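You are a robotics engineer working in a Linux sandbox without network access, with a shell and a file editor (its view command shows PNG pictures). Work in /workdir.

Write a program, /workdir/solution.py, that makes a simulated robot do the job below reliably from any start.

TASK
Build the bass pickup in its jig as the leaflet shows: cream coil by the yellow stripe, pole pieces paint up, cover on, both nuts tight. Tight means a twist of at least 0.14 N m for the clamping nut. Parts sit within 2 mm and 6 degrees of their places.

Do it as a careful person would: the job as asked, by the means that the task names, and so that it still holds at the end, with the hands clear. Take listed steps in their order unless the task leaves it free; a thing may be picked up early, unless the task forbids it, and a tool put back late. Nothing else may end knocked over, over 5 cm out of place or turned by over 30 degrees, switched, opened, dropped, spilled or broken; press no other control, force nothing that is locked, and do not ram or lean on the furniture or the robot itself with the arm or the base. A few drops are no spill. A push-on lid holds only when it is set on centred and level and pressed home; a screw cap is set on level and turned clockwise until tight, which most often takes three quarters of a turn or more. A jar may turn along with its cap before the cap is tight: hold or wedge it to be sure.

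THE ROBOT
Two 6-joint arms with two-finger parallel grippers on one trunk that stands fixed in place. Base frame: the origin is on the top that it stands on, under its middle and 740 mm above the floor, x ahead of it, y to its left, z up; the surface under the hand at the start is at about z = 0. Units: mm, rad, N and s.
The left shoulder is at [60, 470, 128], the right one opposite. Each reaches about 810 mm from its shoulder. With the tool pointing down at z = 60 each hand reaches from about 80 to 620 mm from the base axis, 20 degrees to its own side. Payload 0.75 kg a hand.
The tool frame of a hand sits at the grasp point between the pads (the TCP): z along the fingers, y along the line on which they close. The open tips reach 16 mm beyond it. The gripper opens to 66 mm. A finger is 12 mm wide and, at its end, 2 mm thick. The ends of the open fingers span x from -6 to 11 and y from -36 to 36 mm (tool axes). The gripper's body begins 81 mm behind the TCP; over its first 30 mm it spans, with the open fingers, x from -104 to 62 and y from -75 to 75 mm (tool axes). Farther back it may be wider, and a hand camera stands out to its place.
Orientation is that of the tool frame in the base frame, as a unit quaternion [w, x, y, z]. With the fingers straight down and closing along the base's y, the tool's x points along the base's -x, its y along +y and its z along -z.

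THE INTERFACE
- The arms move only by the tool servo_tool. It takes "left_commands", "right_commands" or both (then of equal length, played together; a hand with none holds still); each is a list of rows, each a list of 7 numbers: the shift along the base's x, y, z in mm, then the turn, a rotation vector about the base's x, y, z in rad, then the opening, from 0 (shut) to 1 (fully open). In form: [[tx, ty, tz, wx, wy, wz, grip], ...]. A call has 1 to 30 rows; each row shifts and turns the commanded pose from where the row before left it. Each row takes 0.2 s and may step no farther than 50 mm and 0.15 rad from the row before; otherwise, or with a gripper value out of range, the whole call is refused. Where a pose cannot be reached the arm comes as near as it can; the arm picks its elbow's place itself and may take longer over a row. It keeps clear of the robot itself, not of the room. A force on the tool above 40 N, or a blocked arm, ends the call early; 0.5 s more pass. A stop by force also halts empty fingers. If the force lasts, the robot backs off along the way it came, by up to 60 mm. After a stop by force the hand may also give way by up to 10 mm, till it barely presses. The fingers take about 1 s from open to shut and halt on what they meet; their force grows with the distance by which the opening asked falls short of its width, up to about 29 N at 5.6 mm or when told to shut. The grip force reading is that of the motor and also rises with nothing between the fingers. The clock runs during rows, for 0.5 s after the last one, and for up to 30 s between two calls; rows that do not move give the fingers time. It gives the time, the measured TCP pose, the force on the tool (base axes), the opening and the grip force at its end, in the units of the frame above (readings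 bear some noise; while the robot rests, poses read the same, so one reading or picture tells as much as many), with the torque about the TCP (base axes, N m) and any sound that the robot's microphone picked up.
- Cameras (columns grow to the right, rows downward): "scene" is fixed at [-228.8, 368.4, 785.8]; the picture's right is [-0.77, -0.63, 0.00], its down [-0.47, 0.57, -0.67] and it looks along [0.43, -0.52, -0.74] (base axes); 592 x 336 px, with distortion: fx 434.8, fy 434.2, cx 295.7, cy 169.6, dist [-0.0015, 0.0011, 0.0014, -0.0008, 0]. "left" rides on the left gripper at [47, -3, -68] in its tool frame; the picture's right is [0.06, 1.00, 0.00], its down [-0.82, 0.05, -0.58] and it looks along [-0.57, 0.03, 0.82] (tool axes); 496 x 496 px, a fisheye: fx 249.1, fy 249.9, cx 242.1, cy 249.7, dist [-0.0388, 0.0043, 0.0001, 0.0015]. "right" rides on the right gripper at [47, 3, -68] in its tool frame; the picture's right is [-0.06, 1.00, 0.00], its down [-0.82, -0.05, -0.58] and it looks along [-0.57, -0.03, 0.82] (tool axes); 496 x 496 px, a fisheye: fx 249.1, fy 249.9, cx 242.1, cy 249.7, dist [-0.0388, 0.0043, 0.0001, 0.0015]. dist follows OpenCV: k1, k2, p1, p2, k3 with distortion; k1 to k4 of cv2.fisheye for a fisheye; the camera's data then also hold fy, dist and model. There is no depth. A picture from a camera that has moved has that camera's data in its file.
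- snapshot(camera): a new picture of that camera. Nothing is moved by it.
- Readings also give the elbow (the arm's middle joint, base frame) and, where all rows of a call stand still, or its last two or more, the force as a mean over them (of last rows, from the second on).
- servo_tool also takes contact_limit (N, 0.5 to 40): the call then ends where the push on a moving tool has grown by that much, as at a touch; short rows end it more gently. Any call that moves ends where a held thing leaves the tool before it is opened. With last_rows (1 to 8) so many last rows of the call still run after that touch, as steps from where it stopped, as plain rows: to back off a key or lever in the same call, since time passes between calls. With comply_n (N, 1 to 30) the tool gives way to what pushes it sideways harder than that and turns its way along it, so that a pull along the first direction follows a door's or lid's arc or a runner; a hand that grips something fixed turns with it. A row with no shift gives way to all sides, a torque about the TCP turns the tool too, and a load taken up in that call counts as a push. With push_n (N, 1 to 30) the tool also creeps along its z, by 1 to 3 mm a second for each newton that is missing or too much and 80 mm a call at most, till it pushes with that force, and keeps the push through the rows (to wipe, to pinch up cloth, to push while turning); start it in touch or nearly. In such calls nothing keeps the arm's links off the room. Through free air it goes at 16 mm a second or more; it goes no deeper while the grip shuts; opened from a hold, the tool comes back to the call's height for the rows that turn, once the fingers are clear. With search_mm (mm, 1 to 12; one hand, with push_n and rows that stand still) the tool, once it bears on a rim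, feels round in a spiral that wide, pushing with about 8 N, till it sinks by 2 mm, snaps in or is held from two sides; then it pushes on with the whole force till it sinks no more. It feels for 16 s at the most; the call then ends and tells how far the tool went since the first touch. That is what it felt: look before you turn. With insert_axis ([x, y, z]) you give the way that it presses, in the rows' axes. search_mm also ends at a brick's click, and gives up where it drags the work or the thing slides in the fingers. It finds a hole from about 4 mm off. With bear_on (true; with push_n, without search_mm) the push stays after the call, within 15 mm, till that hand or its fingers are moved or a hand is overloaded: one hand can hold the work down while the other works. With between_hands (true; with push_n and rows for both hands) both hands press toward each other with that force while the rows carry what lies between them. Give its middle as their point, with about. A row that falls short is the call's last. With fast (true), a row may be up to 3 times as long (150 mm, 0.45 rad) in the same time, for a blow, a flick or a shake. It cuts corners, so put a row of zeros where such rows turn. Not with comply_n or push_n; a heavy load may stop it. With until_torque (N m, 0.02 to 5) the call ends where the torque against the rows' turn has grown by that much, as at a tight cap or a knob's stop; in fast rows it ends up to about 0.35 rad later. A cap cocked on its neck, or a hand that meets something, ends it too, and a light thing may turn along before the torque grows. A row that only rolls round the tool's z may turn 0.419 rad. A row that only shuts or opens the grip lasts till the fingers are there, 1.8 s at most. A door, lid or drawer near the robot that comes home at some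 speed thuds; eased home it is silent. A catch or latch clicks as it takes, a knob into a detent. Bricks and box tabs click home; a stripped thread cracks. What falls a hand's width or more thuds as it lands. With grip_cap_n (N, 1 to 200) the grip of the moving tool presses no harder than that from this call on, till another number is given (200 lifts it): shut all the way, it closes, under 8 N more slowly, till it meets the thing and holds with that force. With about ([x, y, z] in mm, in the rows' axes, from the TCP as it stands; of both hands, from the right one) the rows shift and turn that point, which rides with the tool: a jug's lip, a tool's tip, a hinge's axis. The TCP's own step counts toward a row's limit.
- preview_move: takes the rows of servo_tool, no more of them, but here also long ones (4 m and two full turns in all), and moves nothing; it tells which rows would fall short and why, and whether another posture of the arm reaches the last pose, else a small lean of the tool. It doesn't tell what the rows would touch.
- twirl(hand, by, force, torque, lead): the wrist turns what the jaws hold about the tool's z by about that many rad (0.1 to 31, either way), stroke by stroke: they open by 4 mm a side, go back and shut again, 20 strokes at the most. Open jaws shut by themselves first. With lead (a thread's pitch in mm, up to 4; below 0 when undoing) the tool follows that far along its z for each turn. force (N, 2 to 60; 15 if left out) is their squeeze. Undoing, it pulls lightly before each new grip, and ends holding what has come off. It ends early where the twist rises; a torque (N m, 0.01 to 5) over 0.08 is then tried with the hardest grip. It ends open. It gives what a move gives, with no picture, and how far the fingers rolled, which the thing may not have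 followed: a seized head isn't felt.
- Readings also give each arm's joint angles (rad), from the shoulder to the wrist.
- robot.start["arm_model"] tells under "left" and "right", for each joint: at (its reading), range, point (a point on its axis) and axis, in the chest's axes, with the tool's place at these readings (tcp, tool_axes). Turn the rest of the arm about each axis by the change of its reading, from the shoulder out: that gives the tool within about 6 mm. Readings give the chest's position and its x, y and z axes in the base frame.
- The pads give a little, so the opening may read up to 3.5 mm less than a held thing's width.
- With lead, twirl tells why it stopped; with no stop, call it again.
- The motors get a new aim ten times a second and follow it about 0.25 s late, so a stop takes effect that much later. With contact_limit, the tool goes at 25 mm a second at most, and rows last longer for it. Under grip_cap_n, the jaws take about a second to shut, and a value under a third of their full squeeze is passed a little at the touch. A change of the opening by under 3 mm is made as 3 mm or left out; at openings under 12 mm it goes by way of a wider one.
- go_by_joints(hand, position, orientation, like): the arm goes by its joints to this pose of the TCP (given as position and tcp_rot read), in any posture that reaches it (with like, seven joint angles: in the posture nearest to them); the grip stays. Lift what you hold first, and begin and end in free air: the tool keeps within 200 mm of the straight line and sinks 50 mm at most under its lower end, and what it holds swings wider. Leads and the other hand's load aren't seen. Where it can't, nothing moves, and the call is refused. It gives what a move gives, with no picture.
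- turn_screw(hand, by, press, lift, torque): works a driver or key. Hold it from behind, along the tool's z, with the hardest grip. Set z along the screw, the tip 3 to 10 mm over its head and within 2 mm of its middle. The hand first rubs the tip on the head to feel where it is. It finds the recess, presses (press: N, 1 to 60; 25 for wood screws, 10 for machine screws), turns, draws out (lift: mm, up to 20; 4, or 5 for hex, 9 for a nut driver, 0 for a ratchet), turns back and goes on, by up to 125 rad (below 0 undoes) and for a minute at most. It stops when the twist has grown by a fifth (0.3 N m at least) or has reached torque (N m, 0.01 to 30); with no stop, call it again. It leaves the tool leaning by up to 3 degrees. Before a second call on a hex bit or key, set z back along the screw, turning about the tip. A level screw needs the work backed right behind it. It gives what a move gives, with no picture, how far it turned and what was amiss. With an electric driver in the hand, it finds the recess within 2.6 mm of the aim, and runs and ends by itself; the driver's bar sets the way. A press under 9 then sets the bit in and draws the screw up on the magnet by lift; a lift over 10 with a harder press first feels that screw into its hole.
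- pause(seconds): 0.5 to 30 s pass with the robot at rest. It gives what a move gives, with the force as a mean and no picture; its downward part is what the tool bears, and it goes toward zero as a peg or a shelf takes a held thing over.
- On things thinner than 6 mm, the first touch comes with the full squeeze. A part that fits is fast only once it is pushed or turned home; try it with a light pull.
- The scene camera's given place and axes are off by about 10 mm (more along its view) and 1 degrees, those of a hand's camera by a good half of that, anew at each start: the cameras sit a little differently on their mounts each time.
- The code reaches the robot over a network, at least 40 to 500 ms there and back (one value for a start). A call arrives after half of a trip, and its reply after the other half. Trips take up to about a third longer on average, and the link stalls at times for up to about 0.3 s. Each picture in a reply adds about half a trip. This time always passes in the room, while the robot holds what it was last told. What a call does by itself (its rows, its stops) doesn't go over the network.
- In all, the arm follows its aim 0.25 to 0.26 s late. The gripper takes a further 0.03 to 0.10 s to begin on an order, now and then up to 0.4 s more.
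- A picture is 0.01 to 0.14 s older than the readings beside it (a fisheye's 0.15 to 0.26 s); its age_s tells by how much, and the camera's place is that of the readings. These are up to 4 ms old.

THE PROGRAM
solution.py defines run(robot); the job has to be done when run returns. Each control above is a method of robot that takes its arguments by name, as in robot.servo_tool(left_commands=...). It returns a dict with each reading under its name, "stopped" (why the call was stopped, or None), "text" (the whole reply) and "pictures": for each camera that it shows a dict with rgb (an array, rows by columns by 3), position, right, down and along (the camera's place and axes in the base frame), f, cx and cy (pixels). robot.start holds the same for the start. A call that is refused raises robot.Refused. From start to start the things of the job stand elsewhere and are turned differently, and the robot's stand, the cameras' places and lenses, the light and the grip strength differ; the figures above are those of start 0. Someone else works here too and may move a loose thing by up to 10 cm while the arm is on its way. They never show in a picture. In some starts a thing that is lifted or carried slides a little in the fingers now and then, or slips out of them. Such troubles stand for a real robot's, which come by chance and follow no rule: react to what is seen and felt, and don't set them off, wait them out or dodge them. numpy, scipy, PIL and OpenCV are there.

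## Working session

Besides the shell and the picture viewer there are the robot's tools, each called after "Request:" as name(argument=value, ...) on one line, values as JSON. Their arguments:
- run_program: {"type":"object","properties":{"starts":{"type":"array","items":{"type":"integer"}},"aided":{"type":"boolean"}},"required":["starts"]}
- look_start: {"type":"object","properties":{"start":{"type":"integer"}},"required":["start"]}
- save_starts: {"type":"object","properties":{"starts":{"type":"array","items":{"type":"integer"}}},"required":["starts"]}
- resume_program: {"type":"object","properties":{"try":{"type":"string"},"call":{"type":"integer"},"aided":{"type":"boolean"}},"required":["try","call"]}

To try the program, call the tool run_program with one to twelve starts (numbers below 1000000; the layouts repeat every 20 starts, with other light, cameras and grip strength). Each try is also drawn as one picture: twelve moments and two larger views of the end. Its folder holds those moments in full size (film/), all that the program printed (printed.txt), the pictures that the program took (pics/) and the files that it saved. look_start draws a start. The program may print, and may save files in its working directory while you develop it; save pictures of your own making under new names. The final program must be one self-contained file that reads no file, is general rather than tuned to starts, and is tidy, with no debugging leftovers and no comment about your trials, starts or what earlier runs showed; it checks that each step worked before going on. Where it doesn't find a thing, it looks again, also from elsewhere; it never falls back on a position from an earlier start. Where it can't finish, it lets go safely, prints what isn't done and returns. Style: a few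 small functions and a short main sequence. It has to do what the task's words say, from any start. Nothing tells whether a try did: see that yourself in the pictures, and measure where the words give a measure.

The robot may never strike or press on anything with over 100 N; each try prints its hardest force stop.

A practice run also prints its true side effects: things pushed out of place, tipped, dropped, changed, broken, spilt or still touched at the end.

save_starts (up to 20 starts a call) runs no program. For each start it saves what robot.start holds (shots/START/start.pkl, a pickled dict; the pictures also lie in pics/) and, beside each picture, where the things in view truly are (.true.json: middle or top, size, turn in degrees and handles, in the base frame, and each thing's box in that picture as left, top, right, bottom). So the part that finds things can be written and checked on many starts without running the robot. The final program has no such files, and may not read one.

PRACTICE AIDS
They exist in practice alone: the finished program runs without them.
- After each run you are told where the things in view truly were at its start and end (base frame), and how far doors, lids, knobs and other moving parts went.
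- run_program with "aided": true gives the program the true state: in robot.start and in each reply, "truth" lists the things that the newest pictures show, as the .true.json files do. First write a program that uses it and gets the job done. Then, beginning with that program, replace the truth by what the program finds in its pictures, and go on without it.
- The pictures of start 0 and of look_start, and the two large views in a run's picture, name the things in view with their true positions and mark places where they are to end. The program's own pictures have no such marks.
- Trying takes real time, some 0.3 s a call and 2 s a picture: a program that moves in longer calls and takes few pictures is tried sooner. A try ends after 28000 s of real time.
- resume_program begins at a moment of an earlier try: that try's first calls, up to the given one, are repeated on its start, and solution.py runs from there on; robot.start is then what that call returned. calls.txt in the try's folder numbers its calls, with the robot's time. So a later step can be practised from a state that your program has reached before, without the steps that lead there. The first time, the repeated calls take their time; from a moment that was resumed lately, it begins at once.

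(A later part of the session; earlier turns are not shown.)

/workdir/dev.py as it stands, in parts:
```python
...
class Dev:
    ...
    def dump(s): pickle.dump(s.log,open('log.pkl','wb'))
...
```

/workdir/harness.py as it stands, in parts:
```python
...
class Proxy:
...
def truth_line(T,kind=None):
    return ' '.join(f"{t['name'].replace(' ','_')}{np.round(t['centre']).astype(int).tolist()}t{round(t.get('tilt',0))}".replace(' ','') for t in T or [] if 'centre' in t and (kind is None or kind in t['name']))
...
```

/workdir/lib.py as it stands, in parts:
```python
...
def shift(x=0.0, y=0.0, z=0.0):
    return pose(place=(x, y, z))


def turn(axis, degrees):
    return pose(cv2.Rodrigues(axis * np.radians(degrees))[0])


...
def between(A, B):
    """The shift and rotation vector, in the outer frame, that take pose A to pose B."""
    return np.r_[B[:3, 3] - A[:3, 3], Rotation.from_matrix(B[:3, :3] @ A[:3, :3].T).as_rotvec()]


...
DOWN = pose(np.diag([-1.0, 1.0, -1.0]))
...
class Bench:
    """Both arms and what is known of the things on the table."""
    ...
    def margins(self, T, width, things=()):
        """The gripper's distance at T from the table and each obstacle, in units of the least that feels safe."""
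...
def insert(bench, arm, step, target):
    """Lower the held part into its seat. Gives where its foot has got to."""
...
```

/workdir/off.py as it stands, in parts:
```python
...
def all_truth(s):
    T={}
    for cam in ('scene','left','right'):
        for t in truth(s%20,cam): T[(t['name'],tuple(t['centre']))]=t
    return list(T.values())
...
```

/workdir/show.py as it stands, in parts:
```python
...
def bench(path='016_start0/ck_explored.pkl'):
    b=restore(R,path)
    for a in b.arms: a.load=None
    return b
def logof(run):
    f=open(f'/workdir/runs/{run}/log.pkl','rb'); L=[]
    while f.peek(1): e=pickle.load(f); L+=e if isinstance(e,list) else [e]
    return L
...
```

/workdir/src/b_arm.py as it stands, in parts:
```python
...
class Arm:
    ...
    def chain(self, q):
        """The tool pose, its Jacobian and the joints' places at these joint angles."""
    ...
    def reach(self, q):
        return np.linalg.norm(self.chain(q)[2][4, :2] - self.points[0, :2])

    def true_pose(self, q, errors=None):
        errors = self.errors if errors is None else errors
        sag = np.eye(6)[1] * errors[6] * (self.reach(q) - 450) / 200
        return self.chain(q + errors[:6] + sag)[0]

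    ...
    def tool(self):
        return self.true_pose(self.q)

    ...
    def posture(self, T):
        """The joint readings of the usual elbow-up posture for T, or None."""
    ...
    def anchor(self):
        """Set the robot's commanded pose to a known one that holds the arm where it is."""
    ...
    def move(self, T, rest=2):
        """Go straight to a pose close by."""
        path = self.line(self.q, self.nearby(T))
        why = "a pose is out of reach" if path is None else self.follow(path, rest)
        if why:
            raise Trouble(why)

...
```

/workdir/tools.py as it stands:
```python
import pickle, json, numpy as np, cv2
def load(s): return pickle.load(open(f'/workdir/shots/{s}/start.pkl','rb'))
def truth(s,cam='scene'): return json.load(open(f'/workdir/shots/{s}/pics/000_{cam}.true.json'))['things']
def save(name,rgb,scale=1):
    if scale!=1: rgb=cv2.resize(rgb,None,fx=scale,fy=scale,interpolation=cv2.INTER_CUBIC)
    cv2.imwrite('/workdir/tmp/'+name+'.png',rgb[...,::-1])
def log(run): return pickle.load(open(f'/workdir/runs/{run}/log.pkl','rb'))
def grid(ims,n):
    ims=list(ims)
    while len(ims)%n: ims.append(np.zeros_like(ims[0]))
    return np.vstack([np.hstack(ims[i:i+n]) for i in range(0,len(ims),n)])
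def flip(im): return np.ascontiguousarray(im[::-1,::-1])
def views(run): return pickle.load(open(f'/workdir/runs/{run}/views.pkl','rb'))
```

Request:
run_program(starts=[0,3,4,6], aided=true)

```text
start 0: the program ran to its end; ended at 870 s after 468 calls; force stops 0; side effects: none; picture: runs/042_start0/film.png
truly, at the start (base frame, mm): pickup baseplate middle [233.0, 185.0, 18.0], turned -90.0 degrees; pickup coil middle [416.0, 22.0, 6.0], turned 140.0 degrees; pole piece middle [73.0, -230.0, 10.0], turned -43.0 degrees; pole piece middle [144.0, -315.0, 10.0], turned 14.0 degrees; pole piece middle [153.0, -176.0, 10.0], turned 116.0 degrees; pole piece middle [191.0, -347.0, 10.0], turned -127.0 degrees; pickup coil middle [317.0, 140.0, 6.0], turned 90.0 degrees; pole piece middle [173.0, -229.0, 10.0], turned 5.0 degrees; pole piece middle [222.0, -330.0, 14.0], turned -90.0 degrees; pole piece middle [205.0, -193.0, 10.0], turned 113.0 degrees; pole piece middle [114.0, -221.0, 10.0], turned 143.0 degrees; pickup cover middle [426.0, 152.0, 10.0], turned -117.0 degrees; clamping nut middle [379.0, -98.0, 11.0], turned -174.0 degrees; clamping nut middle [330.0, -231.0, 11.0], turned 122.0 degrees; leaflet middle [602.0, -106.0, 133.0], turned -90.0 degrees
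truly, at the end (base frame, mm): pickup baseplate middle [334.0, -47.0, 14.0], turned -87.0 degrees; pickup coil middle [416.0, 22.0, 6.0], turned 140.0 degrees; pole piece middle [73.0, -230.0, 10.0], turned -43.0 degrees; pole piece middle [144.0, -315.0, 10.0], turned 14.0 degrees; pole piece middle [153.0, -176.0, 10.0], turned 116.0 degrees; pole piece middle [191.0, -347.0, 10.0], turned -127.0 degrees; pickup coil middle [317.0, 140.0, 6.0], turned 90.0 degrees; pole piece middle [173.0, -229.0, 10.0], turned 5.0 degrees; pole piece middle [222.0, -330.0, 14.0], turned -90.0 degrees; pole piece middle [205.0, -193.0, 10.0], turned 113.0 degrees; pole piece middle [114.0, -221.0, 10.0], turned 143.0 degrees; pickup cover middle [426.0, 152.0, 10.0], turned -117.0 degrees; clamping nut middle [379.0, -98.0, 11.0], turned -174.0 degrees; clamping nut middle [330.0, -231.0, 11.0], turned 122.0 degrees
  [call 98] servo_tool stopped: stopped in row 1 (left hand): the held thing left the tool; the commanded pose is now the measured one
T plate 100 the plate slipped out of the fingers
T plate 162 no plate part is in sight and in reach
T plate 222 no plate part is in sight and in reach
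T plate 282 no plate part is in sight and in reach
T plate 343 no plate part is in sight and in reach
T plate 405 no plate part is in sight and in reach
Stopped because no plate part is in sight and in reach. Not built in: plate, cream, black, blue, blue, blue, blue, red, red, red, red, cover, nut, nut

start 3: the program ran to its end; ended at 2245 s after 1011 calls; force stops 1, the hardest at 40 N; side effects: none; picture: runs/042_start3/film.png
truly, at the start (base frame, mm): pickup baseplate middle [83.0, 185.0, 18.0], turned -90.0 degrees; pickup coil middle [259.0, -26.0, 6.0], turned 172.0 degrees; pole piece middle [130.0, -327.0, 10.0], turned 170.0 degrees; pole piece middle [252.0, -236.0, 10.0], turned -160.0 degrees; pole piece middle [206.0, -301.0, 10.0], turned 89.0 degrees; pickup coil middle [190.0, 282.0, 6.0], turned -95.0 degrees; pole piece middle [171.0, -371.0, 10.0], turned 43.0 degrees; pole piece middle [149.0, -288.0, 10.0], turned 139.0 degrees; pickup cover middle [238.0, 104.0, 10.0], turned -96.0 degrees; clamping nut middle [183.0, -215.0, 11.0], turned -65.0 degrees; clamping nut middle [295.0, -272.0, 11.0], turned -86.0 degrees; leaflet middle [437.0, -117.0, 133.0], turned -89.0 degrees
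truly, at the end (base frame, mm): pickup baseplate middle [112.0, -51.0, 32.0], turned -90.0 degrees; pickup coil middle [96.0, -51.0, 36.0], turned -90.0 degrees; pole piece middle [96.0, -60.0, 40.0], turned -105.0 degrees; pole piece middle [96.0, -22.0, 40.0], turned 165.0 degrees; pole piece middle [96.0, -79.0, 40.0], turned -105.0 degrees; pole piece middle [96.0, -41.0, 40.0], turned 135.0 degrees; pickup coil middle [129.0, -50.0, 36.0], turned -90.0 degrees; pole piece middle [129.0, -22.0, 40.0], turned -75.0 degrees; pole piece middle [130.0, -60.0, 40.0], turned 75.0 degrees; pole piece middle [130.0, -79.0, 40.0], turned 165.0 degrees; pole piece middle [129.0, -41.0, 40.0], turned 165.0 degrees; pickup cover middle [113.0, -49.0, 40.0], turned -90.0 degrees; clamping nut middle [113.0, -113.0, 48.0], turned 168.0 degrees; clamping nut middle [113.0, 13.0, 48.0], turned 169.0 degrees; leaflet middle [437.0, -117.0, 133.0], turned -89.0 degrees
T blue 234 the arm met something
  [call 238] servo_tool stopped: stopped in row 3 (right hand): the force on the tool passed its limit at 40 N (the readings are from after the stop); the commanded pose is now the me
T blue 239 the arm met something on its way
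T blue 279 no blue part is in sight and in reach
T nut 571 the nut is no longer where it was
  [call 733] servo_tool stopped: stopped in row 6 (right hand): the torque grew by the amount asked; the commanded pose is now the measured one
  [call 756] servo_tool stopped: stopped in row 3 (right hand): the torque grew by the amount asked; the commanded pose is now the measured one
  [call 996] servo_tool stopped: stopped in row 8 (right hand): the torque grew by the amount asked; the commanded pose is now the measured one

start 4: the program ran to its end; ended at 1725 s after 848 calls; force stops 0; side effects: none; picture: runs/042_start4/film.png
truly, at the start (base frame, mm): pickup baseplate middle [283.0, 235.0, 18.0], turned -90.0 degrees; pickup coil middle [353.0, 139.0, 6.0], turned 3.0 degrees; pole piece middle [173.0, -217.0, 10.0], turned 56.0 degrees; pole piece middle [162.0, -257.0, 10.0], turned -20.0 degrees; pole piece middle [245.0, -256.0, 10.0], turned 78.0 degrees; pole piece middle [304.0, -280.0, 14.0], turned -90.0 degrees; pickup coil middle [374.0, 355.0, 6.0], turned -120.0 degrees; pole piece middle [327.0, -144.0, 10.0], turned -153.0 degrees; pole piece middle [187.0, -182.0, 10.0], turned -105.0 degrees; pole piece middle [213.0, -101.0, 10.0], turned -8.0 degrees; pole piece middle [304.0, -250.0, 14.0], turned -90.0 degrees; pickup cover middle [476.0, 210.0, 10.0], turned -97.0 degrees; clamping nut middle [467.0, -148.0, 11.0], turned -49.0 degrees; clamping nut middle [392.0, -337.0, 11.0], turned -81.0 degrees; leaflet middle [633.0, -102.0, 133.0], turned -97.0 degrees
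truly, at the end (base frame, mm): pickup baseplate middle [313.0, -1.0, 32.0], turned -90.0 degrees; pickup coil middle [296.0, 0.0, 37.0], turned 90.0 degrees; pole piece middle [296.0, -10.0, 40.0], turned -75.0 degrees; pole piece middle [296.0, -29.0, 40.0], turned -45.0 degrees; pole piece middle [296.0, 28.0, 40.0], turned -15.0 degrees; pole piece middle [296.0, 9.0, 40.0], turned 165.0 degrees; pickup coil middle [329.0, -1.0, 36.0], turned -90.0 degrees; pole piece middle [329.0, -29.0, 40.0], turned 105.0 degrees; pole piece middle [329.0, -10.0, 40.0], turned 135.0 degrees; pole piece middle [329.0, 9.0, 40.0], turned -135.0 degrees; pole piece middle [329.0, 28.0, 40.0], turned 165.0 degrees; pickup cover middle [313.0, 1.0, 40.0], turned -90.0 degrees; clamping nut middle [313.0, 63.0, 48.0], turned -156.0 degrees; clamping nut middle [313.0, -63.0, 48.0], turned -129.0 degrees
T cover 401 the jig can't be made out
  [call 603] servo_tool stopped: stopped in row 4 (right hand): the torque grew by the amount asked; the commanded pose is now the measured one
  [call 624] servo_tool stopped: stopped in row 2 (right hand): the torque grew by the amount asked; the commanded pose is now the measured one
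  [call 639] servo_tool stopped: stopped in row 7 (right hand): the arm was blocked (hand on something outside); the commanded pose is now the measured one
  [call 646] servo_tool stopped: stopped in row 4 (right hand): the torque grew by the amount asked; the commanded pose is now the measured one
  [call 826] servo_tool stopped: stopped in row 4 (left hand): the torque grew by the amount asked; the commanded pose is now the measured one

start 6: the program ran to its end; ended at 1286 s after 708 calls; force stops 0; side effects: none; picture: runs/042_start6/film.png
truly, at the start (base frame, mm): pickup baseplate middle [233.0, 185.0, 18.0], turned -90.0 degrees; pickup coil middle [280.0, 81.0, 6.0], turned 173.0 degrees; pole piece middle [297.0, -226.0, 5.0], turned 93.0 degrees; pole piece middle [108.0, -327.0, 10.0], turned -88.0 degrees; pole piece middle [166.0, -201.0, 10.0], turned -10.0 degrees; pole piece middle [222.0, -300.0, 14.0], turned 134.0 degrees; pickup coil middle [268.0, 339.0, 6.0], turned 155.0 degrees; pole piece middle [346.0, -77.0, 10.0], turned -162.0 degrees; pole piece middle [77.0, -249.0, 10.0], turned -102.0 degrees; pole piece middle [180.0, -158.0, 10.0], turned 106.0 degrees; pole piece middle [254.0, -300.0, 14.0], turned -90.0 degrees; pickup cover middle [376.0, 272.0, 10.0], turned 79.0 degrees; clamping nut middle [433.0, -166.0, 15.0], turned -109.0 degrees; clamping nut middle [403.0, -268.0, 11.0], turned -140.0 degrees; leaflet middle [590.0, -115.0, 133.0], turned -81.0 degrees
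truly, at the end (base frame, mm): pickup baseplate middle [263.0, -50.0, 32.0], turned -90.0 degrees; pickup coil middle [247.0, -50.0, 36.0], turned 90.0 degrees; pole piece middle [248.0, -21.0, 40.0], turned 45.0 degrees; pole piece middle [247.0, -41.0, 40.0], turned -59.0 degrees; pole piece middle [247.0, -79.0, 40.0], turned -18.0 degrees; pole piece middle [247.0, -60.0, 40.0], turned -165.0 degrees; pickup coil middle [280.0, -50.0, 36.0], turned -90.0 degrees; pole piece middle [280.0, -79.0, 40.0], turned -163.0 degrees; pole piece middle [280.0, -41.0, 40.0], turned -72.0 degrees; pole piece middle [280.0, -60.0, 40.0], turned 151.0 degrees; pole piece middle [280.0, -22.0, 40.0], turned -30.0 degrees; pickup cover middle [412.0, 275.0, 10.0], turned 168.0 degrees; clamping nut middle [433.0, -166.0, 15.0], turned -109.0 degrees; clamping nut middle [403.0, -268.0, 11.0], turned -140.0 degrees
T cover 481 the jig can't be made out
T cover 515 the jig can't be made out
T cover 552 the jig can't be made out
T cover 585 the jig can't be made out
T cover 621 the jig can't be made out
T cover 659 the jig can't be made out
Stopped because the jig can't be made out. Not built in: cover, nut, nut
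```

```bash
cd /workdir; ls runs/042_start0 runs/042_start0/film; grep -n -B12 -A3 "TROUBLE" runs/042_start0/log.txt | head -24 | cut -c1-250; sed -n 90,100p runs/042_start0/calls.txt; python - <<'E'
from show import *
L=logof('042_start0'); print(len(L),[ (i,e['tag']) for i,e in enumerate(L)][24:34])
for t in L[29]['truth']:
    if 'plate' in t['name']: print(t)
E
python show.py 042_start0 27,28,29
```

```text
runs/042_start0:
calls.txt
ck_explored.pkl
ck_t100.pkl
ck_t162.pkl
ck_t222.pkl
ck_t282.pkl
ck_t343.pkl
ck_t405.pkl
film
film.png
log.pkl
log.txt
pics
printed.txt
solution.py

runs/042_start0/film:
00_0s.png
01_36s.png
02_60s.png
03_100s.png
04_140s.png
05_223s.png
06_277s.png
07_385s.png
08_533s.png
09_698s.png
10_778s.png
11_870s.png
1-[0] [1] [2] [3] [4] [5] [6] [7] [8] [9] [10] [11] [12] [13] [14] [15] [16] [17] [18] [19] [20] [21] [22] [23] STOCK cream[416,22,6] plate[233,183,15] cover[426,151,10] black[317,138,6] red[154,-176,10] red[146,-315,10] red[193,-347,10] red[75,-231,
2-checkpoint explored call 82
3-FETCH plate left 3.6 [232.98 183.24  15.  ] [0. 0. 1.] to [263.44 -51.13  28.  ] lean 15
4-[24] track plate 0.88 141 [-0.5  0.2 -0.4  0.1 -0.  -0. ]
5-[25] track plate 0.84 127 [-0.1  0.2  0.2 -0.   0.  -0.1]
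6-[26] load plate 0.76 103 [ 0.1 -0.1 -0.  -0.1 -0.  -0.1]
7-jig  0.98 58 [-0.2 -0.6 -0.3  0.   0.  -0.2]
8:[27] TROUBLE the plate slipped out of the fingers
9-checkpoint t100 call 100
10-[28] [29] [30] [31] STOCK cover[426,151,10] black[317,138,6] red[154,-176,10] red[146,-315,10] red[193,-347,10] red[75,-231,10] blue[174,-230,10] blue[206,-193,10] blue[115,-221,10] blue[223,-330,14] nut~[331,-230,11] cream[416,22,6] nut~[380,-98,
11-[32] [33] [34] [35] [36] [37] [38] [39] [40] [41] [42] [43] [44] [45] STOCK cream[416,21,6] cover[426,151,10] black[317,138,6] red[193,-347,10] red[146,-315,10] red[154,-177,10] red[75,-231,10] blue[206,-193,10] blue[174,-229,10] blue[115,-222,10]
12:TROUBLE no plate part is in sight and in reach
13-checkpoint t162 call 162
14-[46] [47] [48] [49] STOCK cream[416,21,6] cover[426,151,10] black[317,138,6] red[193,-347,10] red[146,-315,10] red[154,-177,10] red[75,-231,10] blue[206,-193,10] blue[174,-229,10] blue[115,-222,10] blue[223,-330,14] nut~[380,-98,11] nut~[331,-229,
15-[50] [51] [52] [53] [54] [55] [56] [57] [58] [59] [60] [61] [62] [63] STOCK cream[416,21,6] cover[426,151,10] black[318,138,6] red[192,-347,10] red[146,-316,10] red[154,-177,10] red[75,-232,10] blue[206,-192,10] blue[174,-230,10] blue[116,-222,10]
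16:TROUBLE no plate part is in sight and in reach
17-checkpoint t222 call 222
18-[64] [65] [66] [67] STOCK cream[416,21,6] cover[426,151,10] black[318,138,6] red[192,-347,10] red[146,-316,10] red[154,-177,10] red[75,-232,10] blue[206,-192,10] blue[174,-230,10] blue[116,-222,10] blue[224,-330,14] nut~[379,-98,11] nut~[331,-229,
19-[68] [69] [70] [71] [72] [73] [74] [75] [76] [77] [78] [79] [80] [81] STOCK cream[416,22,6] cover[425,151,10] black[317,139,6] red[192,-348,10] red[146,-316,10] red[154,-178,10] red[75,-231,10] blue[206,-193,10] blue[175,-229,10] blue[116,-223,10]
20:TROUBLE no plate part is in sight and in reach
21-checkpoint t282 call 282
22-[82] [83] [84] [85] STOCK cream[416,22,6] cover[425,151,10] black[317,139,6] red[192,-348,10] red[146,-316,10] red[154,-178,10] red[75,-231,10] blue[206,-193,10] blue[175,-229,10] blue[116,-223,10] blue[223,-329,14] nut~[380,-97,11] nut~[331,-229,
23-[86] [87] [88] [89] [90] [91] [92] [93] [94] [95] [96] [97] [98] [99] STOCK black[317,139,6] cover[426,152,10] cream[417,21,6] red[193,-347,10] red[146,-316,10] red[154,-176,10] red[75,-231,10] blue[206,-192,10] blue[174,-230,10] blue[116,-221,10]
24:TROUBLE no plate part is in sight and in reach
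90 173.3 s servo_tool
91 174.9 s servo_tool
92 175.9 s servo_tool
93 177.4 s servo_tool
94 180.1 s servo_tool
95 181.1 s servo_tool
96 181.2 s snapshot
97 183.2 s servo_tool
98 184.2 s servo_tool
99 185.0 s go_by_joints
100 185.2 s snapshot
136 [(24, '84'), (25, '87'), (26, '95'), (27, '99'), (28, '106'), (29, '109'), (30, '112'), (31, '116'), (32, '121'), (33, '124')]
{'name': 'pickup baseplate', 'centre': [334.0, -47.0, 14.0], 'size': [146.0, 57.0, 8.0], 'yaw': -87.0, 'tilt': 18, 'foot_top_z': [0.0, 27.0]}
```

View /workdir/tmp/s.png

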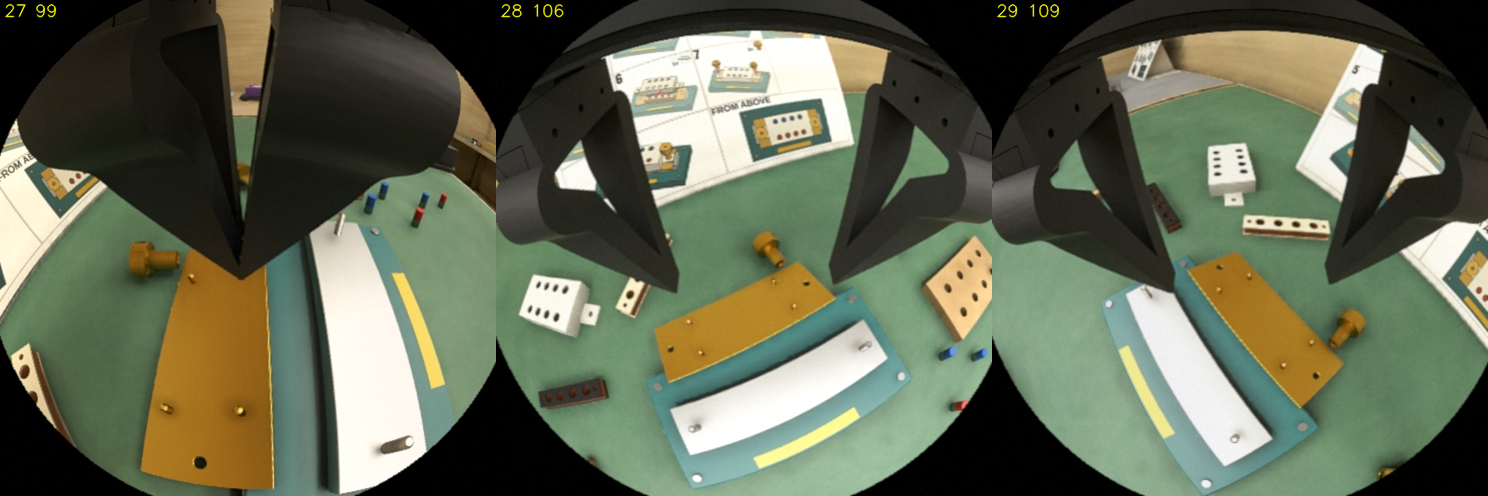

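```bash
cd /workdir; grep -n -B9 -A3 "TROUBLE" runs/042_start3/log.txt | cut -c1-330 | head -48; sed -n 228,240p runs/042_start3/calls.txt; grep -B8 "TROUBLE" runs/042_start6/log.txt | cut -c1-200 | head -20;  grep -B4 "TROUBLE" runs/042_start4/log.txt | cut -c1-200 
```

```text
73-  lined up 4 [ 0.2  -0.17] 3.54
74-  dip [ 0.02 -0.45 -4.23] [-0.9 -8.   1.2]
75-  lower 2.3 [-0.49 -0.18  1.49]
76-  lower -2.5 [-0.66 -0.47  0.07]
77-[44] seated blue 1.00 40 [ 0.8 -0.1  1.9  0.   0.1  0. ]
78-   off 2.03 jig 0.82 151 0.81
79-checkpoint s4 call 227
80-FETCH blue right 13.3 [ -13.01 -359.99    9.94] [0. 0. 1.] to [126.39 -41.5   30.  ] lean 20
81-[45] track blue 0.88 71 [ 0.5 -0.  -0.1 -0.   0.   0. ]
82:TROUBLE the arm met something
83-checkpoint t234 call 234
84:TROUBLE the arm met something on its way
85-checkpoint t239 call 239
86-[46] STOCK cover[236,103,10] red[247,-237,10] red[202,-302,10] red[126,-328,10] nut~[179,-215,11] nut~[291,-273,11] blue[-14,-361,10]
87-FETCH blue right 12.1 [ -13.5  -361.05    9.96] [-0.  0.  1.] to [126.39 -41.5   30.  ] lean 20
--
95-base black 0.78 36 [-0.2  0.4 -0.   0.  -0.   0. ]
96-  lined up 2 [ 0.11 -0.18] 4.15
97-  dip [-0.04 -0.75 -3.02] [-1.1 -1.1  2.4]
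98-  lower 3.5 [0.33 0.42 4.14]
99-  lower -2.0 [ 0.24 -0.16  0.67]
100-  lower -2.5 [ 0.24 -0.08  0.67]
101-[51] seated blue 1.00 42 [ 0.6 -0.7  2.4  0.   0.  -0. ]
102-   off 2.55 jig 0.83 167 0.81
103-checkpoint s5 call 279
104:TROUBLE no blue part is in sight and in reach
105-checkpoint t279 call 279
106-[52] [53] [54] [55] STOCK cover[236,103,10] red[247,-237,10] red[202,-302,10] red[126,-328,10] nut~[179,-215,11] nut~[291,-273,11]
107-[56] [57] [58] [59] [60] [61] [62] [63] [64] [65] [66] STOCK cover[236,102,10] red[247,-237,10] red[202,-303,10] red[125,-326,10] red[-62,-236,10] blue[69,-270,14] nut~[179,-215,11] nut~[291,-273,11]
--
210-[101] track nut 0.53 45 [ 0.  -0.7 -0.9 -0.9 -0.1 -0. ]
211-[102] track nut 0.62 52 [ 0.1  0.3 -0.3  0.7 -0.1  0. ]
212-[103] load nut 0.54 28 [-1.7 -0.  -0.3 -0.   0.2 -0. ]
213-  lower -0.8 [ 0.25 -0.29  1.03]
214-  lower -1.5 [ 0.4  -0.12  0.99]
215-[104] [105] [106] [107] STOCK nut~[291,-273,11] nut~[251,-321,11]
216-FETCH nut right 20.5 [ 251.47 -321.08   10.92] [ 0.5  -0.87 -0.  ] to [ 250. -200.    0.] lean 45
217-[108] track nut 0.64 50 [-0.2  0.4  0.3 -0.3  0.1  0. ]
218-[109] track nut 0.00 0 [-0.  0.  0.  0. -0. -0.]
219:TROUBLE the nut is no longer where it was
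220-checkpoint t571 call 571
221-[110] [111] [112] [113] STOCK nut~[248,-386,11] nut~[291,-274,11]
222-[114] [115] [116] [117] STOCK nut~[291,-274,11] nut~[248,-386,11]
228 459.2 s servo_tool
229 461.1 s servo_tool
230 464.5 s servo_tool
231 465.9 s servo_tool
232 466.2 s snapshot
233 467.8 s servo_tool
234 468.9 s go_by_joints
235 470.3 s servo_tool
236 471.7 s servo_tool
237 474.1 s servo_tool
238 475.6 s servo_tool
239 476.8 s go_by_joints
240 478.1 s servo_tool
[93] seated red 0.85 34 [ 0.  -0.8  1.   0.1  0.  -0. ]
   off 1.32 jig 0.68 100 0.85
checkpoint s10 call 466
FETCH cover left 3.4 [373.74 274.85   9.55] [0. 0. 1.] to [263.3  -47.32  30.  ] lean 15
[94] track cover 0.98 244 [-1.3 -0.6  1.1  0.3 -0.1  0. ]
[95] track cover 0.97 222 [-0.3 -0.3 -0.3  0.1 -0.   0. ]
[96] load cover 0.77 164 [-0.  -0.1  0.9 -0.  -0.  -0.1]
jig  1.00 20 [ 0.5  0.5 -1.3 -0.   0.  -0. ]
TROUBLE the jig can't be made out
--
  lower -0.6 [-0.07 -0.11  0.29]
  lower -1.5 [ 0.22  0.26 -0.12]
[98] [99] [100] [101] STOCK nut[435,-160,15] nut~[406,-263,11] cover[409,278,10]
FETCH cover left 3.2 [409.11 278.31   9.55] [0. 0. 1.] to [263.3  -47.32  30.  ] lean 15
[102] track cover 0.91 225 [-1.   0.4  0.7  0.  -0.1  0.1]
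[103] track cover 0.95 218 [-0.3  0.3 -0.1 -0.1 -0.1  0.1]
[104] load cover 0.81 175 [-0.1 -0.  -3.2 -0.2  0.1 -0.1]
jig  1.00 17 [-0.4  0.2 -0.1 -0.   0.   0.1]
TROUBLE the jig can't be made out
--
base cream 0.95 21 [ 0.3  0.7  0.  -0.   0.   0.2]
base black 0.81 35 [-0.3 -0.6  0.   0.  -0.  -0.6]
[83] load cover 0.80 178 [ 0.1 -0.  -0.1 -0.1 -0.   0.1]
jig  0.55 18 [ 2.3 -0.4  2.7 -0.   0.  -0.4]
TROUBLE the jig can't be made out
```

```bash
cd /workdir; grep -n "STOCK" runs/042_start3/log.txt | head -1 | cut -c120-600; cat runs/042_start3/printed.txt | head -5; python - <<'E'
from show import *
from tools import save,grid,flip
L=logof('042_start3'); M=logof('042_start6'); N=logof('042_start4')
ims=[]
for e,i in ((L[45],45),(L[46],46),(L[108],108),(L[109],109),(M[96],96),(N[83],83)):
    im=flip(e['pic']['rgb']); cv2.putText(im,f"{i}",(4,16),0,.55,(255,255,0),1,cv2.LINE_AA); ims.append(im)
save('s',grid(ims,3))
for i in (45,46,108,109): print(i,truth_line(L[i]['truth'],'pole' if i<50 else 'nut'))
E
```

```text
k[189,283,6] cover[236,103,10] plate[81,185,15] red[247,-237,10] red[202,-302,10] red[126,-328,10] red[-62,-236,10] blue[145,-289,10] blue[167,-371,10] blue[-13,-360,10] blue[-15,-372,10] nut~[179,-215,11] nut~[291,-273,11]
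T blue 234 the arm met something
  [call 238] servo_tool stopped: stopped in row 3 (right hand): the force on the tool passed its limit at 40 N (the readings are from after the stop); the commanded pose is now the me
T blue 239 the arm met something on its way
T blue 279 no blue part is in sight and in reach
T nut 571 the nut is no longer where it was
45 pole_piece[130,-327,10]t0 pole_piece[206,-301,10]t0 pole_piece[72,-270,14]t0 pole_piece[129,-60,40]t0 pole_piece[129,-79,40]t0 pole_piece[-9,-360,10]t0
46 pole_piece[-58,-236,10]t0 pole_piece[130,-327,10]t0 pole_piece[252,-236,10]t0 pole_piece[206,-301,10]t0 pole_piece[72,-270,14]t0 pole_piece[129,-60,40]t0 pole_piece[129,-79,40]t0 pole_piece[-9,-360,10]t0
108 clamping_nut[256,-320,11]t90 clamping_nut[295,-272,11]t90
109 clamping_nut[253,-385,11]t90 clamping_nut[295,-272,11]t90
```

View /workdir/tmp/s.png

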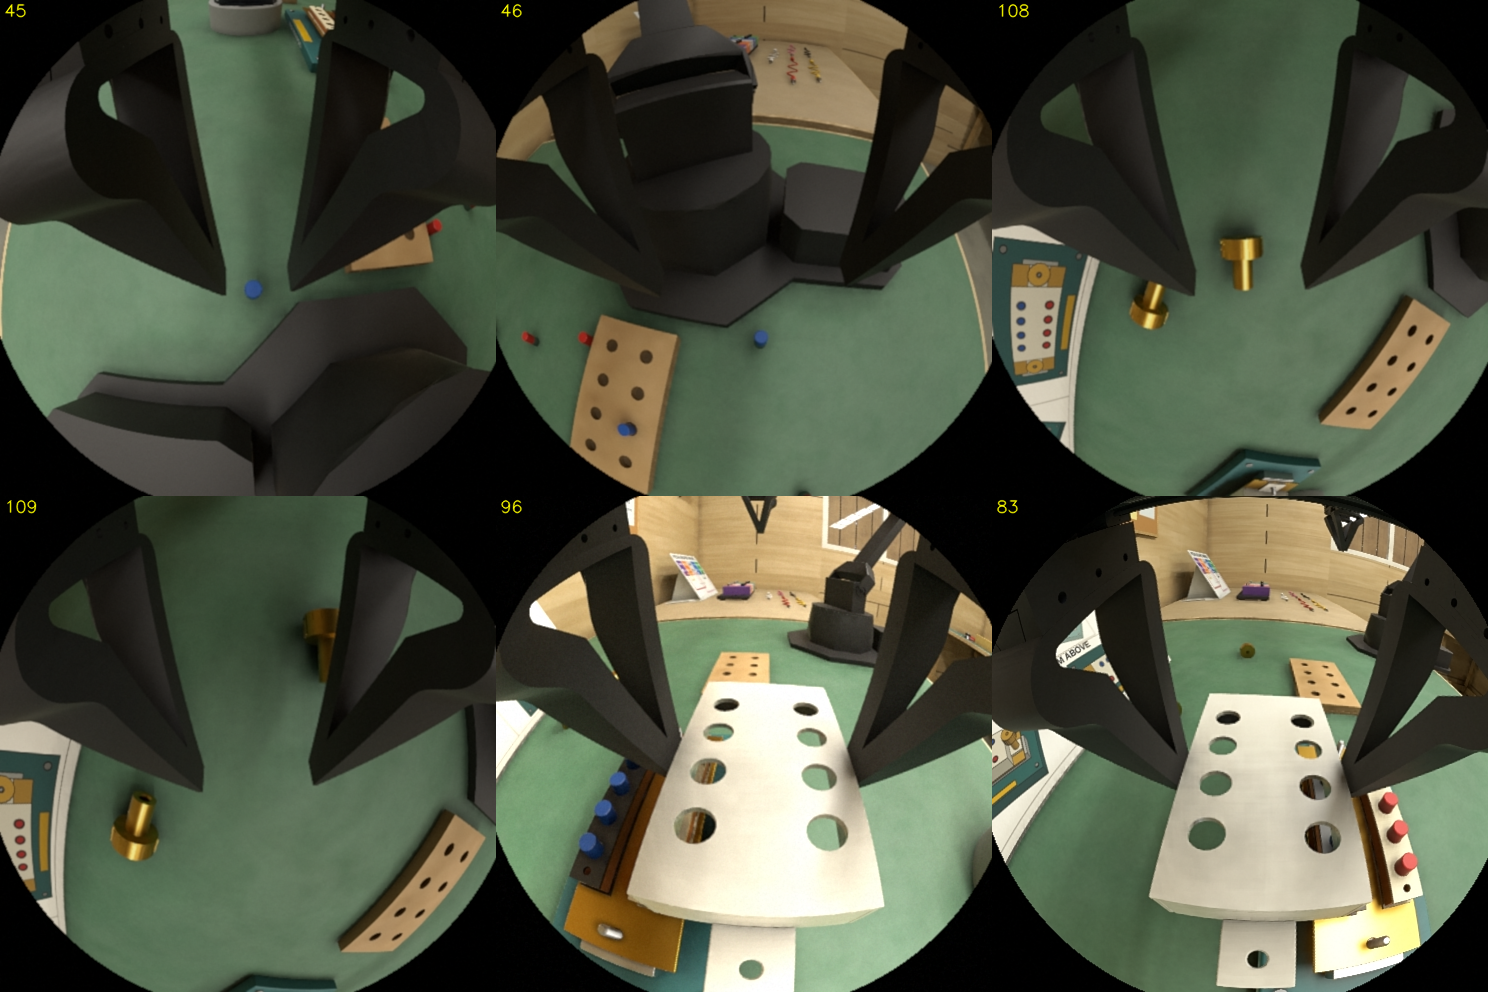

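```bash
cd /workdir; python - <<'E'
from show import *
for ck in ('t234','t239'):
    b=bench(f'042_start3/ck_{ck}.pkl'); a=b.arms[1]
    print(ck,a.tool[:3,3],a.tool[:3,:3].round(2).tolist(),'q',a.q,'reach',a.reach(a.q),b.margins(a.tool,a.opening))
    print(a.reply['text'][:700]); print(a.chain(a.q)[2]); print(a.range)
E
python - <<'E'
import pickle,glob,json,numpy as np
# where do poles lie over all layouts (from survey logs)
import os
print(os.listdir('/workdir')); 
E
```

```text
t234 [ -11.45 -355.98   43.42] [[-0.0, -1.0, 0.0], [-0.94, 0.0, -0.35], [0.35, -0.0, -0.94]] q [ 1.94 -0.28  2.59  0.15  1.14  0.26] reach 195.3441085071577 [ 7.09 16.25  9.37  8.17 24.92  2.23]
time: 468.9
left_position: [224.2, 391.4, 225.6]
left_tcp_rot: [0.007, -0.01, 0.999, -0.046]
left_ft_force: [0.0, -0.3, 0.4]
left_ft_torque: [0.03, -0.01, -0.03]
left_gripper_width: 25.2
left_finger_force: 0.0
left_joint angles: [0.356, -0.625, 0.0, 2.135, 0.082, 1.587, 0.379]
left_elbow: [-58.9, 514.2, 406.0]
right_position: [-14.7, -353.1, 42.6]
right_tcp_rot: [0.124, 0.706, -0.689, 0.108]
right_ft_force: [-0.3, -2.7, -4.6]
right_ft_torque: [0.29, 0.15, -0.09]
right_gripper_width: 21.9
right_finger_force: 0.1
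right_joint angles: [1.944, -0.284, 0.0, 2.592, 0.148, 1.145, 0.264]
right_elbow: [70.0, -495.0, 432.9]
chest position: [0.1, -0.1, 128.0]
chest axes: [[1.0, 0.0, 0.0], [0.0, 1.0, 0.0
[[  60.1  -470.1    80.  ]
 [  60.1  -470.1   128.  ]
 [  69.99 -495.31  432.71]
 [  15.89 -357.2   298.54]
 [ -11.16 -288.22  231.46]
 [ -12.94 -322.31  132.48]]
[[-3.05  3.05]
 [-1.82  1.22]
 [ 0.03  3.11]
 [-3.05  3.05]
 [-1.83  2.2 ]
 [-3.05  3.05]]
t239 [ -12.47 -350.81   96.2 ] [[0.01, -1.0, -0.0], [-0.95, -0.01, -0.32], [0.32, 0.01, -0.95]] q [ 1.94 -0.42  2.48  0.14  1.37  0.29] reach 195.7274905944908 [11.25 17.19 10.79  8.24 25.59  2.55]
time: 476.8
left_position: [224.2, 391.4, 225.6]
left_tcp_rot: [0.007, -0.01, 0.999, -0.046]
left_ft_force: [-0.4, -0.4, -0.7]
left_ft_torque: [0.02, -0.02, 0.04]
left_gripper_width: 25.2
left_finger_force: 0.1
left_joint angles: [0.356, -0.625, 0.0, 2.135, 0.082, 1.587, 0.379]
left_elbow: [-58.9, 514.2, 406.0]
right_position: [-15.9, -348.2, 95.3]
right_tcp_rot: [0.119, 0.712, -0.685, 0.098]
right_ft_force: [-1.2, 2.8, -1.4]
right_ft_torque: [0.31, 0.12, -0.02]
right_gripper_width: 55.2
right_finger_force: 0.2
right_joint angles: [1.943, -0.426, 0.0, 2.482, 0.136, 1.367, 0.286]
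right_elbow: [85.1, -534.9, 425.9]
chest position: [0.1, -0.1, 128.0]
chest axes: [[1.0, 0.0, 0.0], [0.0, 1.0, 0.0
[[  60.1  -470.1    80.  ]
 [  60.1  -470.1   128.  ]
 [  85.36 -534.76  425.93]
 [  21.04 -370.07  332.43]
 [ -11.12 -287.79  285.67]
 [ -13.57 -319.57  185.93]]
[[-3.05  3.05]
 [-1.82  1.22]
 [ 0.03  3.11]
 [-3.05  3.05]
 [-1.83  2.2 ]
 [-3.05  3.05]]
['t.py', 'kin0.py', 'src', 'shots', 'parts0.py', 'solution.py', 'glob_ba.py', 'plot.py', 'exp3.py', 'v.py', 'fing0.py', 'vis0.py', 'harness.py', 'idplot.py', 'exp1.py', 'off.py', 'kin1.py', 'tmp', 'lib.py', 'collect.py', 'dev.py', 'exp2.py', 'ba_jig.py', 'show.py', 'build.sh', '__pycache__', 'intr.py', 'plan_all.py', 'pics', 'cases.py', 'start0', 'tools.py', 'runs', 'edge_groups.py', 'kin2.py', 'kin3.py']
```

View /workdir/runs/042_start3/film.png

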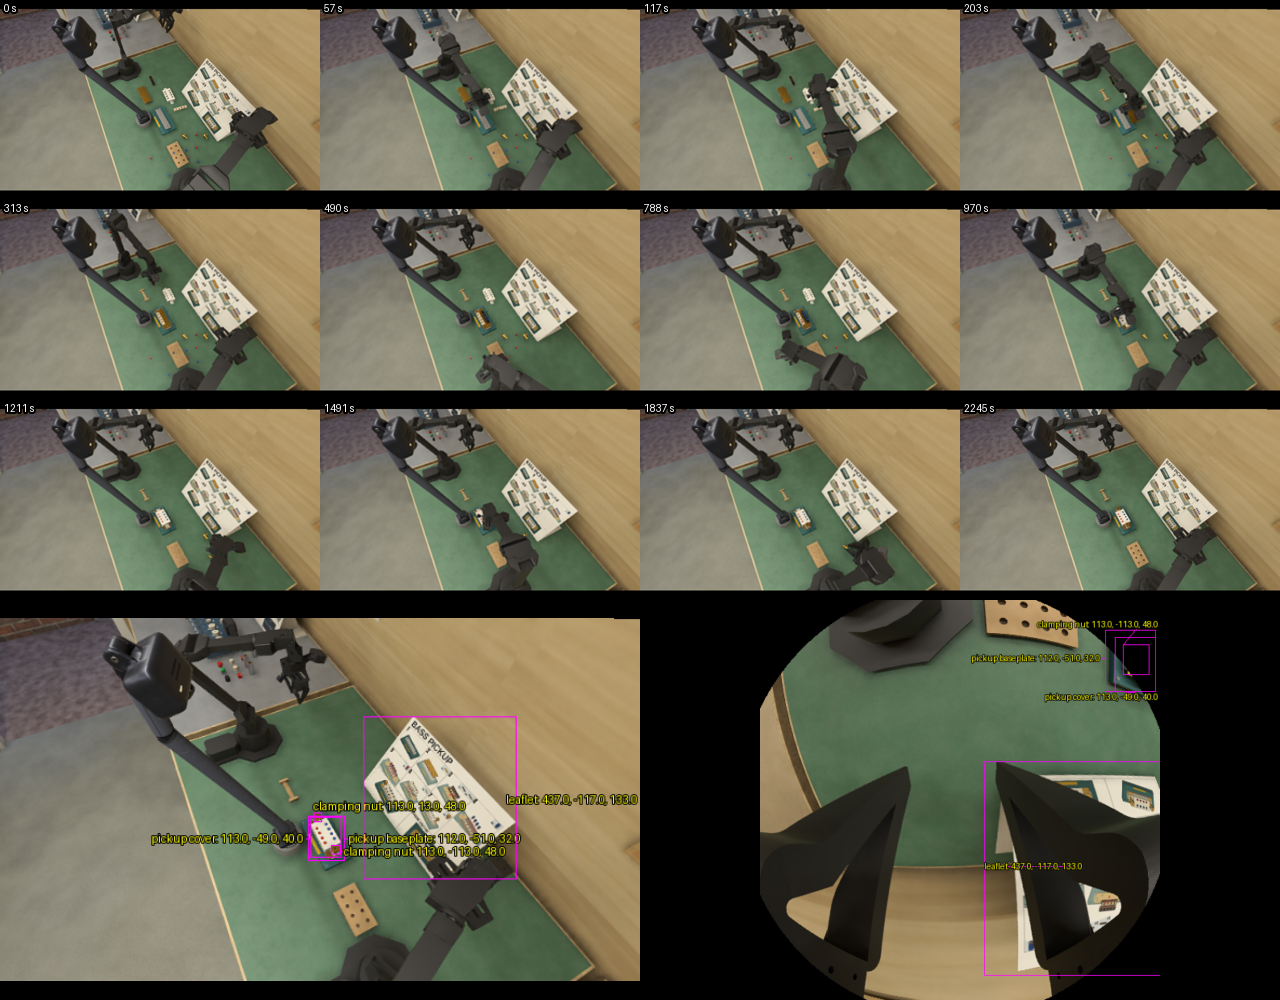

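```bash
cd /workdir; cat cases.py | head -60; cat plan_all.py; ls runs | tr '\n' ' '; ls shots | tr '\n' ' '
```

```text
from show import *
from off import cached,all_truth,RUNS
def cases():
    for run in RUNS:
        A,V,J=cached(run); b=Bench.__new__(Bench); b.arms=list(A.values()); b.ground=Ground(); J.done=True; b.jig=J; b.things=[J]; yield run,b,V
    for run in ('033_start1','033_start2','031_start0'):
        b=bench(run+'/ck_explored.pkl'); L=logof(run); V=[]; E=[a.errors.copy() for a in b.arms]; J=b.jig
        for e in L[:24]:
            e['errors']=E[e['hand']=='right']; e['things']=[('jig',J.pose,True)]; V.append(relive(b,e)[1])
        yield run,b,V
if __name__=='__main__':
  for run,b,V in cases():
    SCORES.clear(); b.take_stock(V); T=all_truth(int(run.split('start')[1])); good=[]
    for k,P,s,e,ch in SCORES:
        x=Thing(k,P); t=min([t for t in T if x.name in t['name']],key=lambda t:np.linalg.norm(x.middle-t['centre'])); d=np.linalg.norm(x.middle-t['centre'])
        if abs(x.middle[2]-t['centre'][2])>2 or d>12: print('  ',k,x.middle.round(),f'up {P[2,2]:.0f} d {d:.0f} s {s:.2f} e {e:.2f}',[o.kind for o in b.things if o.name not in ROUND and o.covers(x.middle,3)],[(round(float(c[0]),2),round(float(c[1]),2),round(c[2][2,3])) for c in ch[1:3]])
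        else: good.append((s,e))
    print(run,np.min(good,0),np.mean(good,0))
from show import *
from off import all_truth
import json
b=bench('031_start0/ck_explored.pkl')
print(all_truth(6))
003_start0 004_start0 005_start0 005_start17 005_start20 006_start0 006_start7 007_start1 008_start0 008_start7 009_start0 010_start0 011_start0 012_start22 012_start23 013_start26 013_start27 013_start29 013_start30 013_start34 013_start36 013_start38 014_start0 015_start0 016_start0 017_start0 018_start0 019_start0 020_start0 021_start0 022_start0 023_start0 024_start0 025_start0 025_start22 026_start22 027_start22 028_start22 029_start22 030_start22 031_start0 032_start0 033_start1 033_start2 034_start1 035_start1 036_start1 037_start1 038_start1 039_start2 040_start2 041_start2 042_start0 042_start3 042_start4 042_start6 0 1 10 11 12 13 14 15 16 17 18 19 2 3 4 5 6 7 8 9 
```

```bash
cd /workdir; cat off.py | head -50; python - <<'E'
from show import *
from off import all_truth
for s in range(20):
    T=all_truth(s)
    P=[t['centre'] for t in T if 'pole' in t['name']]
    rack=[p for p in P if p[2]==14]
    near=[(t['name'].split()[-1][:4],np.int32(t['centre']).tolist()) for t in T if 'centre' in t and min(np.hypot(t['centre'][0]-60,abs(t['centre'][1])-470),np.hypot(*t['centre'][:2])+60)<175]
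    pl=[t['centre'] for t in T if 'plate' in t['name']]
    print(s,len(P),pl,near)
E
```

```text
import sys; sys.path.insert(0,'/workdir')
from tools import *
from lib import *
import lib,glob
np.set_printoptions(precision=2,suppress=True,linewidth=200)
RUNS=[r.split('/')[-2] for r in sorted(glob.glob('/workdir/runs/01[23]*/views.pkl'))]
class R: pass
def setup(run):
    D=views(run); r=R(); r.start=D['start']; A={h:Arm(r,h) for h in ('left','right')}; V=[]
    for e in D['log']:
        a=A[e['h']]; a.read(e['r']); V.append(View(a,e['pic'])); V[-1].tag=e['tag']
    return A,V
def all_truth(s):
    T={}
    for cam in ('scene','left','right'):
        for t in truth(s%20,cam): T[(t['name'],tuple(t['centre']))]=t
    return list(T.values())
def overlay(v,items,scale=2):
    im=cv2.resize(v.image.clip(0,255).astype(np.uint8),None,fx=scale,fy=scale,interpolation=cv2.INTER_CUBIC)
    for sh,T in items:
        eye=inv(T)[:3,3]; P,_=sh.edges(eye); P=P[~sh.hides(eye,P)]
        for p in v.project(apply(T,P)):
            if np.abs(p).max()<2000: cv2.circle(im,tuple(np.round(((p+.5)*scale-.5)*16).astype(int).tolist()),14,(255,0,255),-1,cv2.LINE_AA,4)
    return flip(im)
def calibrated(run,flat=True,verbose=False):
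    A,V=setup(run); arms=list(A.values()); S=[]
    for a in arms:
        W=[v for v in V if v.arm is a]; s=max((sight_fingers(v) for v in W[:3]),key=lambda s:s.fit.count); S.append(s)
        a.errors[7:]=between(np.eye(4),inv(s.fit.pose)@inv(a.nominal_mount))
    for v in V: v.update(); S+=sight_flat(v,'jig',colour_masks(v)['teal'],FREE)
    s=max(S[2:],key=lambda s:s.fit.count); jig=Thing('jig',levelled(s.view.camera@s.fit.pose,0))
    if verbose: print(run,'fingers',S[0].fit.score.round(2),S[1].fit.score.round(2),'jig in',[V.index(s.view) for s in S[2:]])
    m=calibrate(arms,jig,S)
    if flat:
        S=S[:2]
        for v in V:
            v.update(); f=v.fit(jig.shape,inv(v.camera)@jig.pose,FREE,(6,4,2,2))
            if f.score>.75 and f.count>120: S.append(Sight(v,'jig',f))
            M=colour_masks(v)['any']
            for n in ('rack','plate','cover','coil'):
                for s in sight_flat(v,n,M,[8,8,3,.02,.02,.2]): S.append(Sight(v,n,v.fit(SHAPES[n],s.fit.pose,FREE,(2,))))
        m=calibrate(arms,jig,S)
    for v in V: v.update()
    if verbose: print('  rms',m[26:].std().round(2),len(S),'jig',jig.pose[:2,3],heading(jig.pose[:3,0]).round(2),*[np.degrees(a.errors[:7]) for a in arms])
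    return A,V,jig,S
def cached(run):
    A,V=setup(run); E,J=pickle.load(open(f'/workdir/tmp/cal_{run}.pkl','rb'))
    for h in A: A[h].errors=E[h]
    for v in V: v.update()
    return A,V,Thing('jig',J)
0 8 [[233.0, 185.0, 18.0]] []
1 8 [[233.0, 185.0, 18.0]] []
2 5 [[133.0, 235.0, 18.0]] [('piec', [101, -330, 10])]
3 5 [[83.0, 185.0, 18.0]] [('piec', [130, -327, 10]), ('piec', [171, -371, 10])]
4 8 [[283.0, 235.0, 18.0]] []
5 8 [[133.0, 185.0, 18.0]] [('coil', [149, 324, 6]), ('piec', [43, -93, 10])]
6 8 [[233.0, 185.0, 18.0]] [('piec', [108, -327, 10])]
7 8 [[283.0, 235.0, 18.0]] []
8 8 [[283.0, 235.0, 18.0]] []
9 8 [[133.0, 235.0, 18.0]] [('coil', [80, 51, 6]), ('piec', [-32, -101, 10]), ('coil', [178, 349, 6])]
10 7 [[133.0, 185.0, 18.0]] [('piec', [191, -404, 10]), ('piec', [63, -62, 10])]
11 8 [[283.0, 235.0, 18.0]] []
12 8 [[283.0, 235.0, 18.0]] []
13 8 [[183.0, 235.0, 18.0]] [('piec', [6, -75, 10]), ('piec', [139, -332, 10])]
14 8 [[183.0, 285.0, 18.0]] [('piec', [71, 6, 10]), ('piec', [15, -79, 10])]
15 8 [[133.0, 235.0, 18.0]] []
16 6 [[233.0, 235.0, 18.0]] []
17 8 [[233.0, 185.0, 18.0]] [('piec', [167, -343, 10]), ('coil', [173, 350, 6])]
18 7 [[83.0, 235.0, 18.0]] [('coil', [170, 357, 6]), ('piec', [-4, -344, 10])]
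19 8 [[283.0, 235.0, 18.0]] [('piec', [133, -331, 10])]
```

```bash
cd /workdir; cat > solution.py <<'E'
import sys; sys.path.insert(0,'/workdir')
from harness import *
def run(robot):
    b=Bench(Proxy(robot)); a=b.arms[1]; a.anchor(); rng=np.random.default_rng(0); out=[]
    a.move(shift(230,*a.tool[1:3,3])@DOWN); a.move(shift(150,-250,200)@DOWN)
    for n in range(4000):
        r,ang,z=rng.uniform(110,200),rng.uniform(30,130),rng.choice([25,60,100,140])
        T=shift(60,-470)@turn(Z,ang)@shift(r,0,z)@turn(Y,rng.choice([0,10,20,30]))@turn(Z,rng.uniform(-180,180))@DOWN
        q=a.posture(T)
        if q is None or abs(q[5]-a.q[5])>2.8: continue
        g=rng.choice([22,66])
        if not -3<b.margins(T,g)[5]<5: continue
        M=a.true_pose(np.r_[a.q[:5],q[5]])
        rows=[[*between(a.command,M).tolist(),g/66],[*between(M,T).tolist(),g/66]]
        try: r=robot.preview_move(right_commands=rows)
        except robot.Refused as e: print(e); continue
        out.append((T,g,q,r['text']))
        if len(out)>=500: break
    pickle.dump(out,open('prev.pkl','wb'))
    for o in out[:4]: print(o[3][:400])
E
```

```text
(no output)
```

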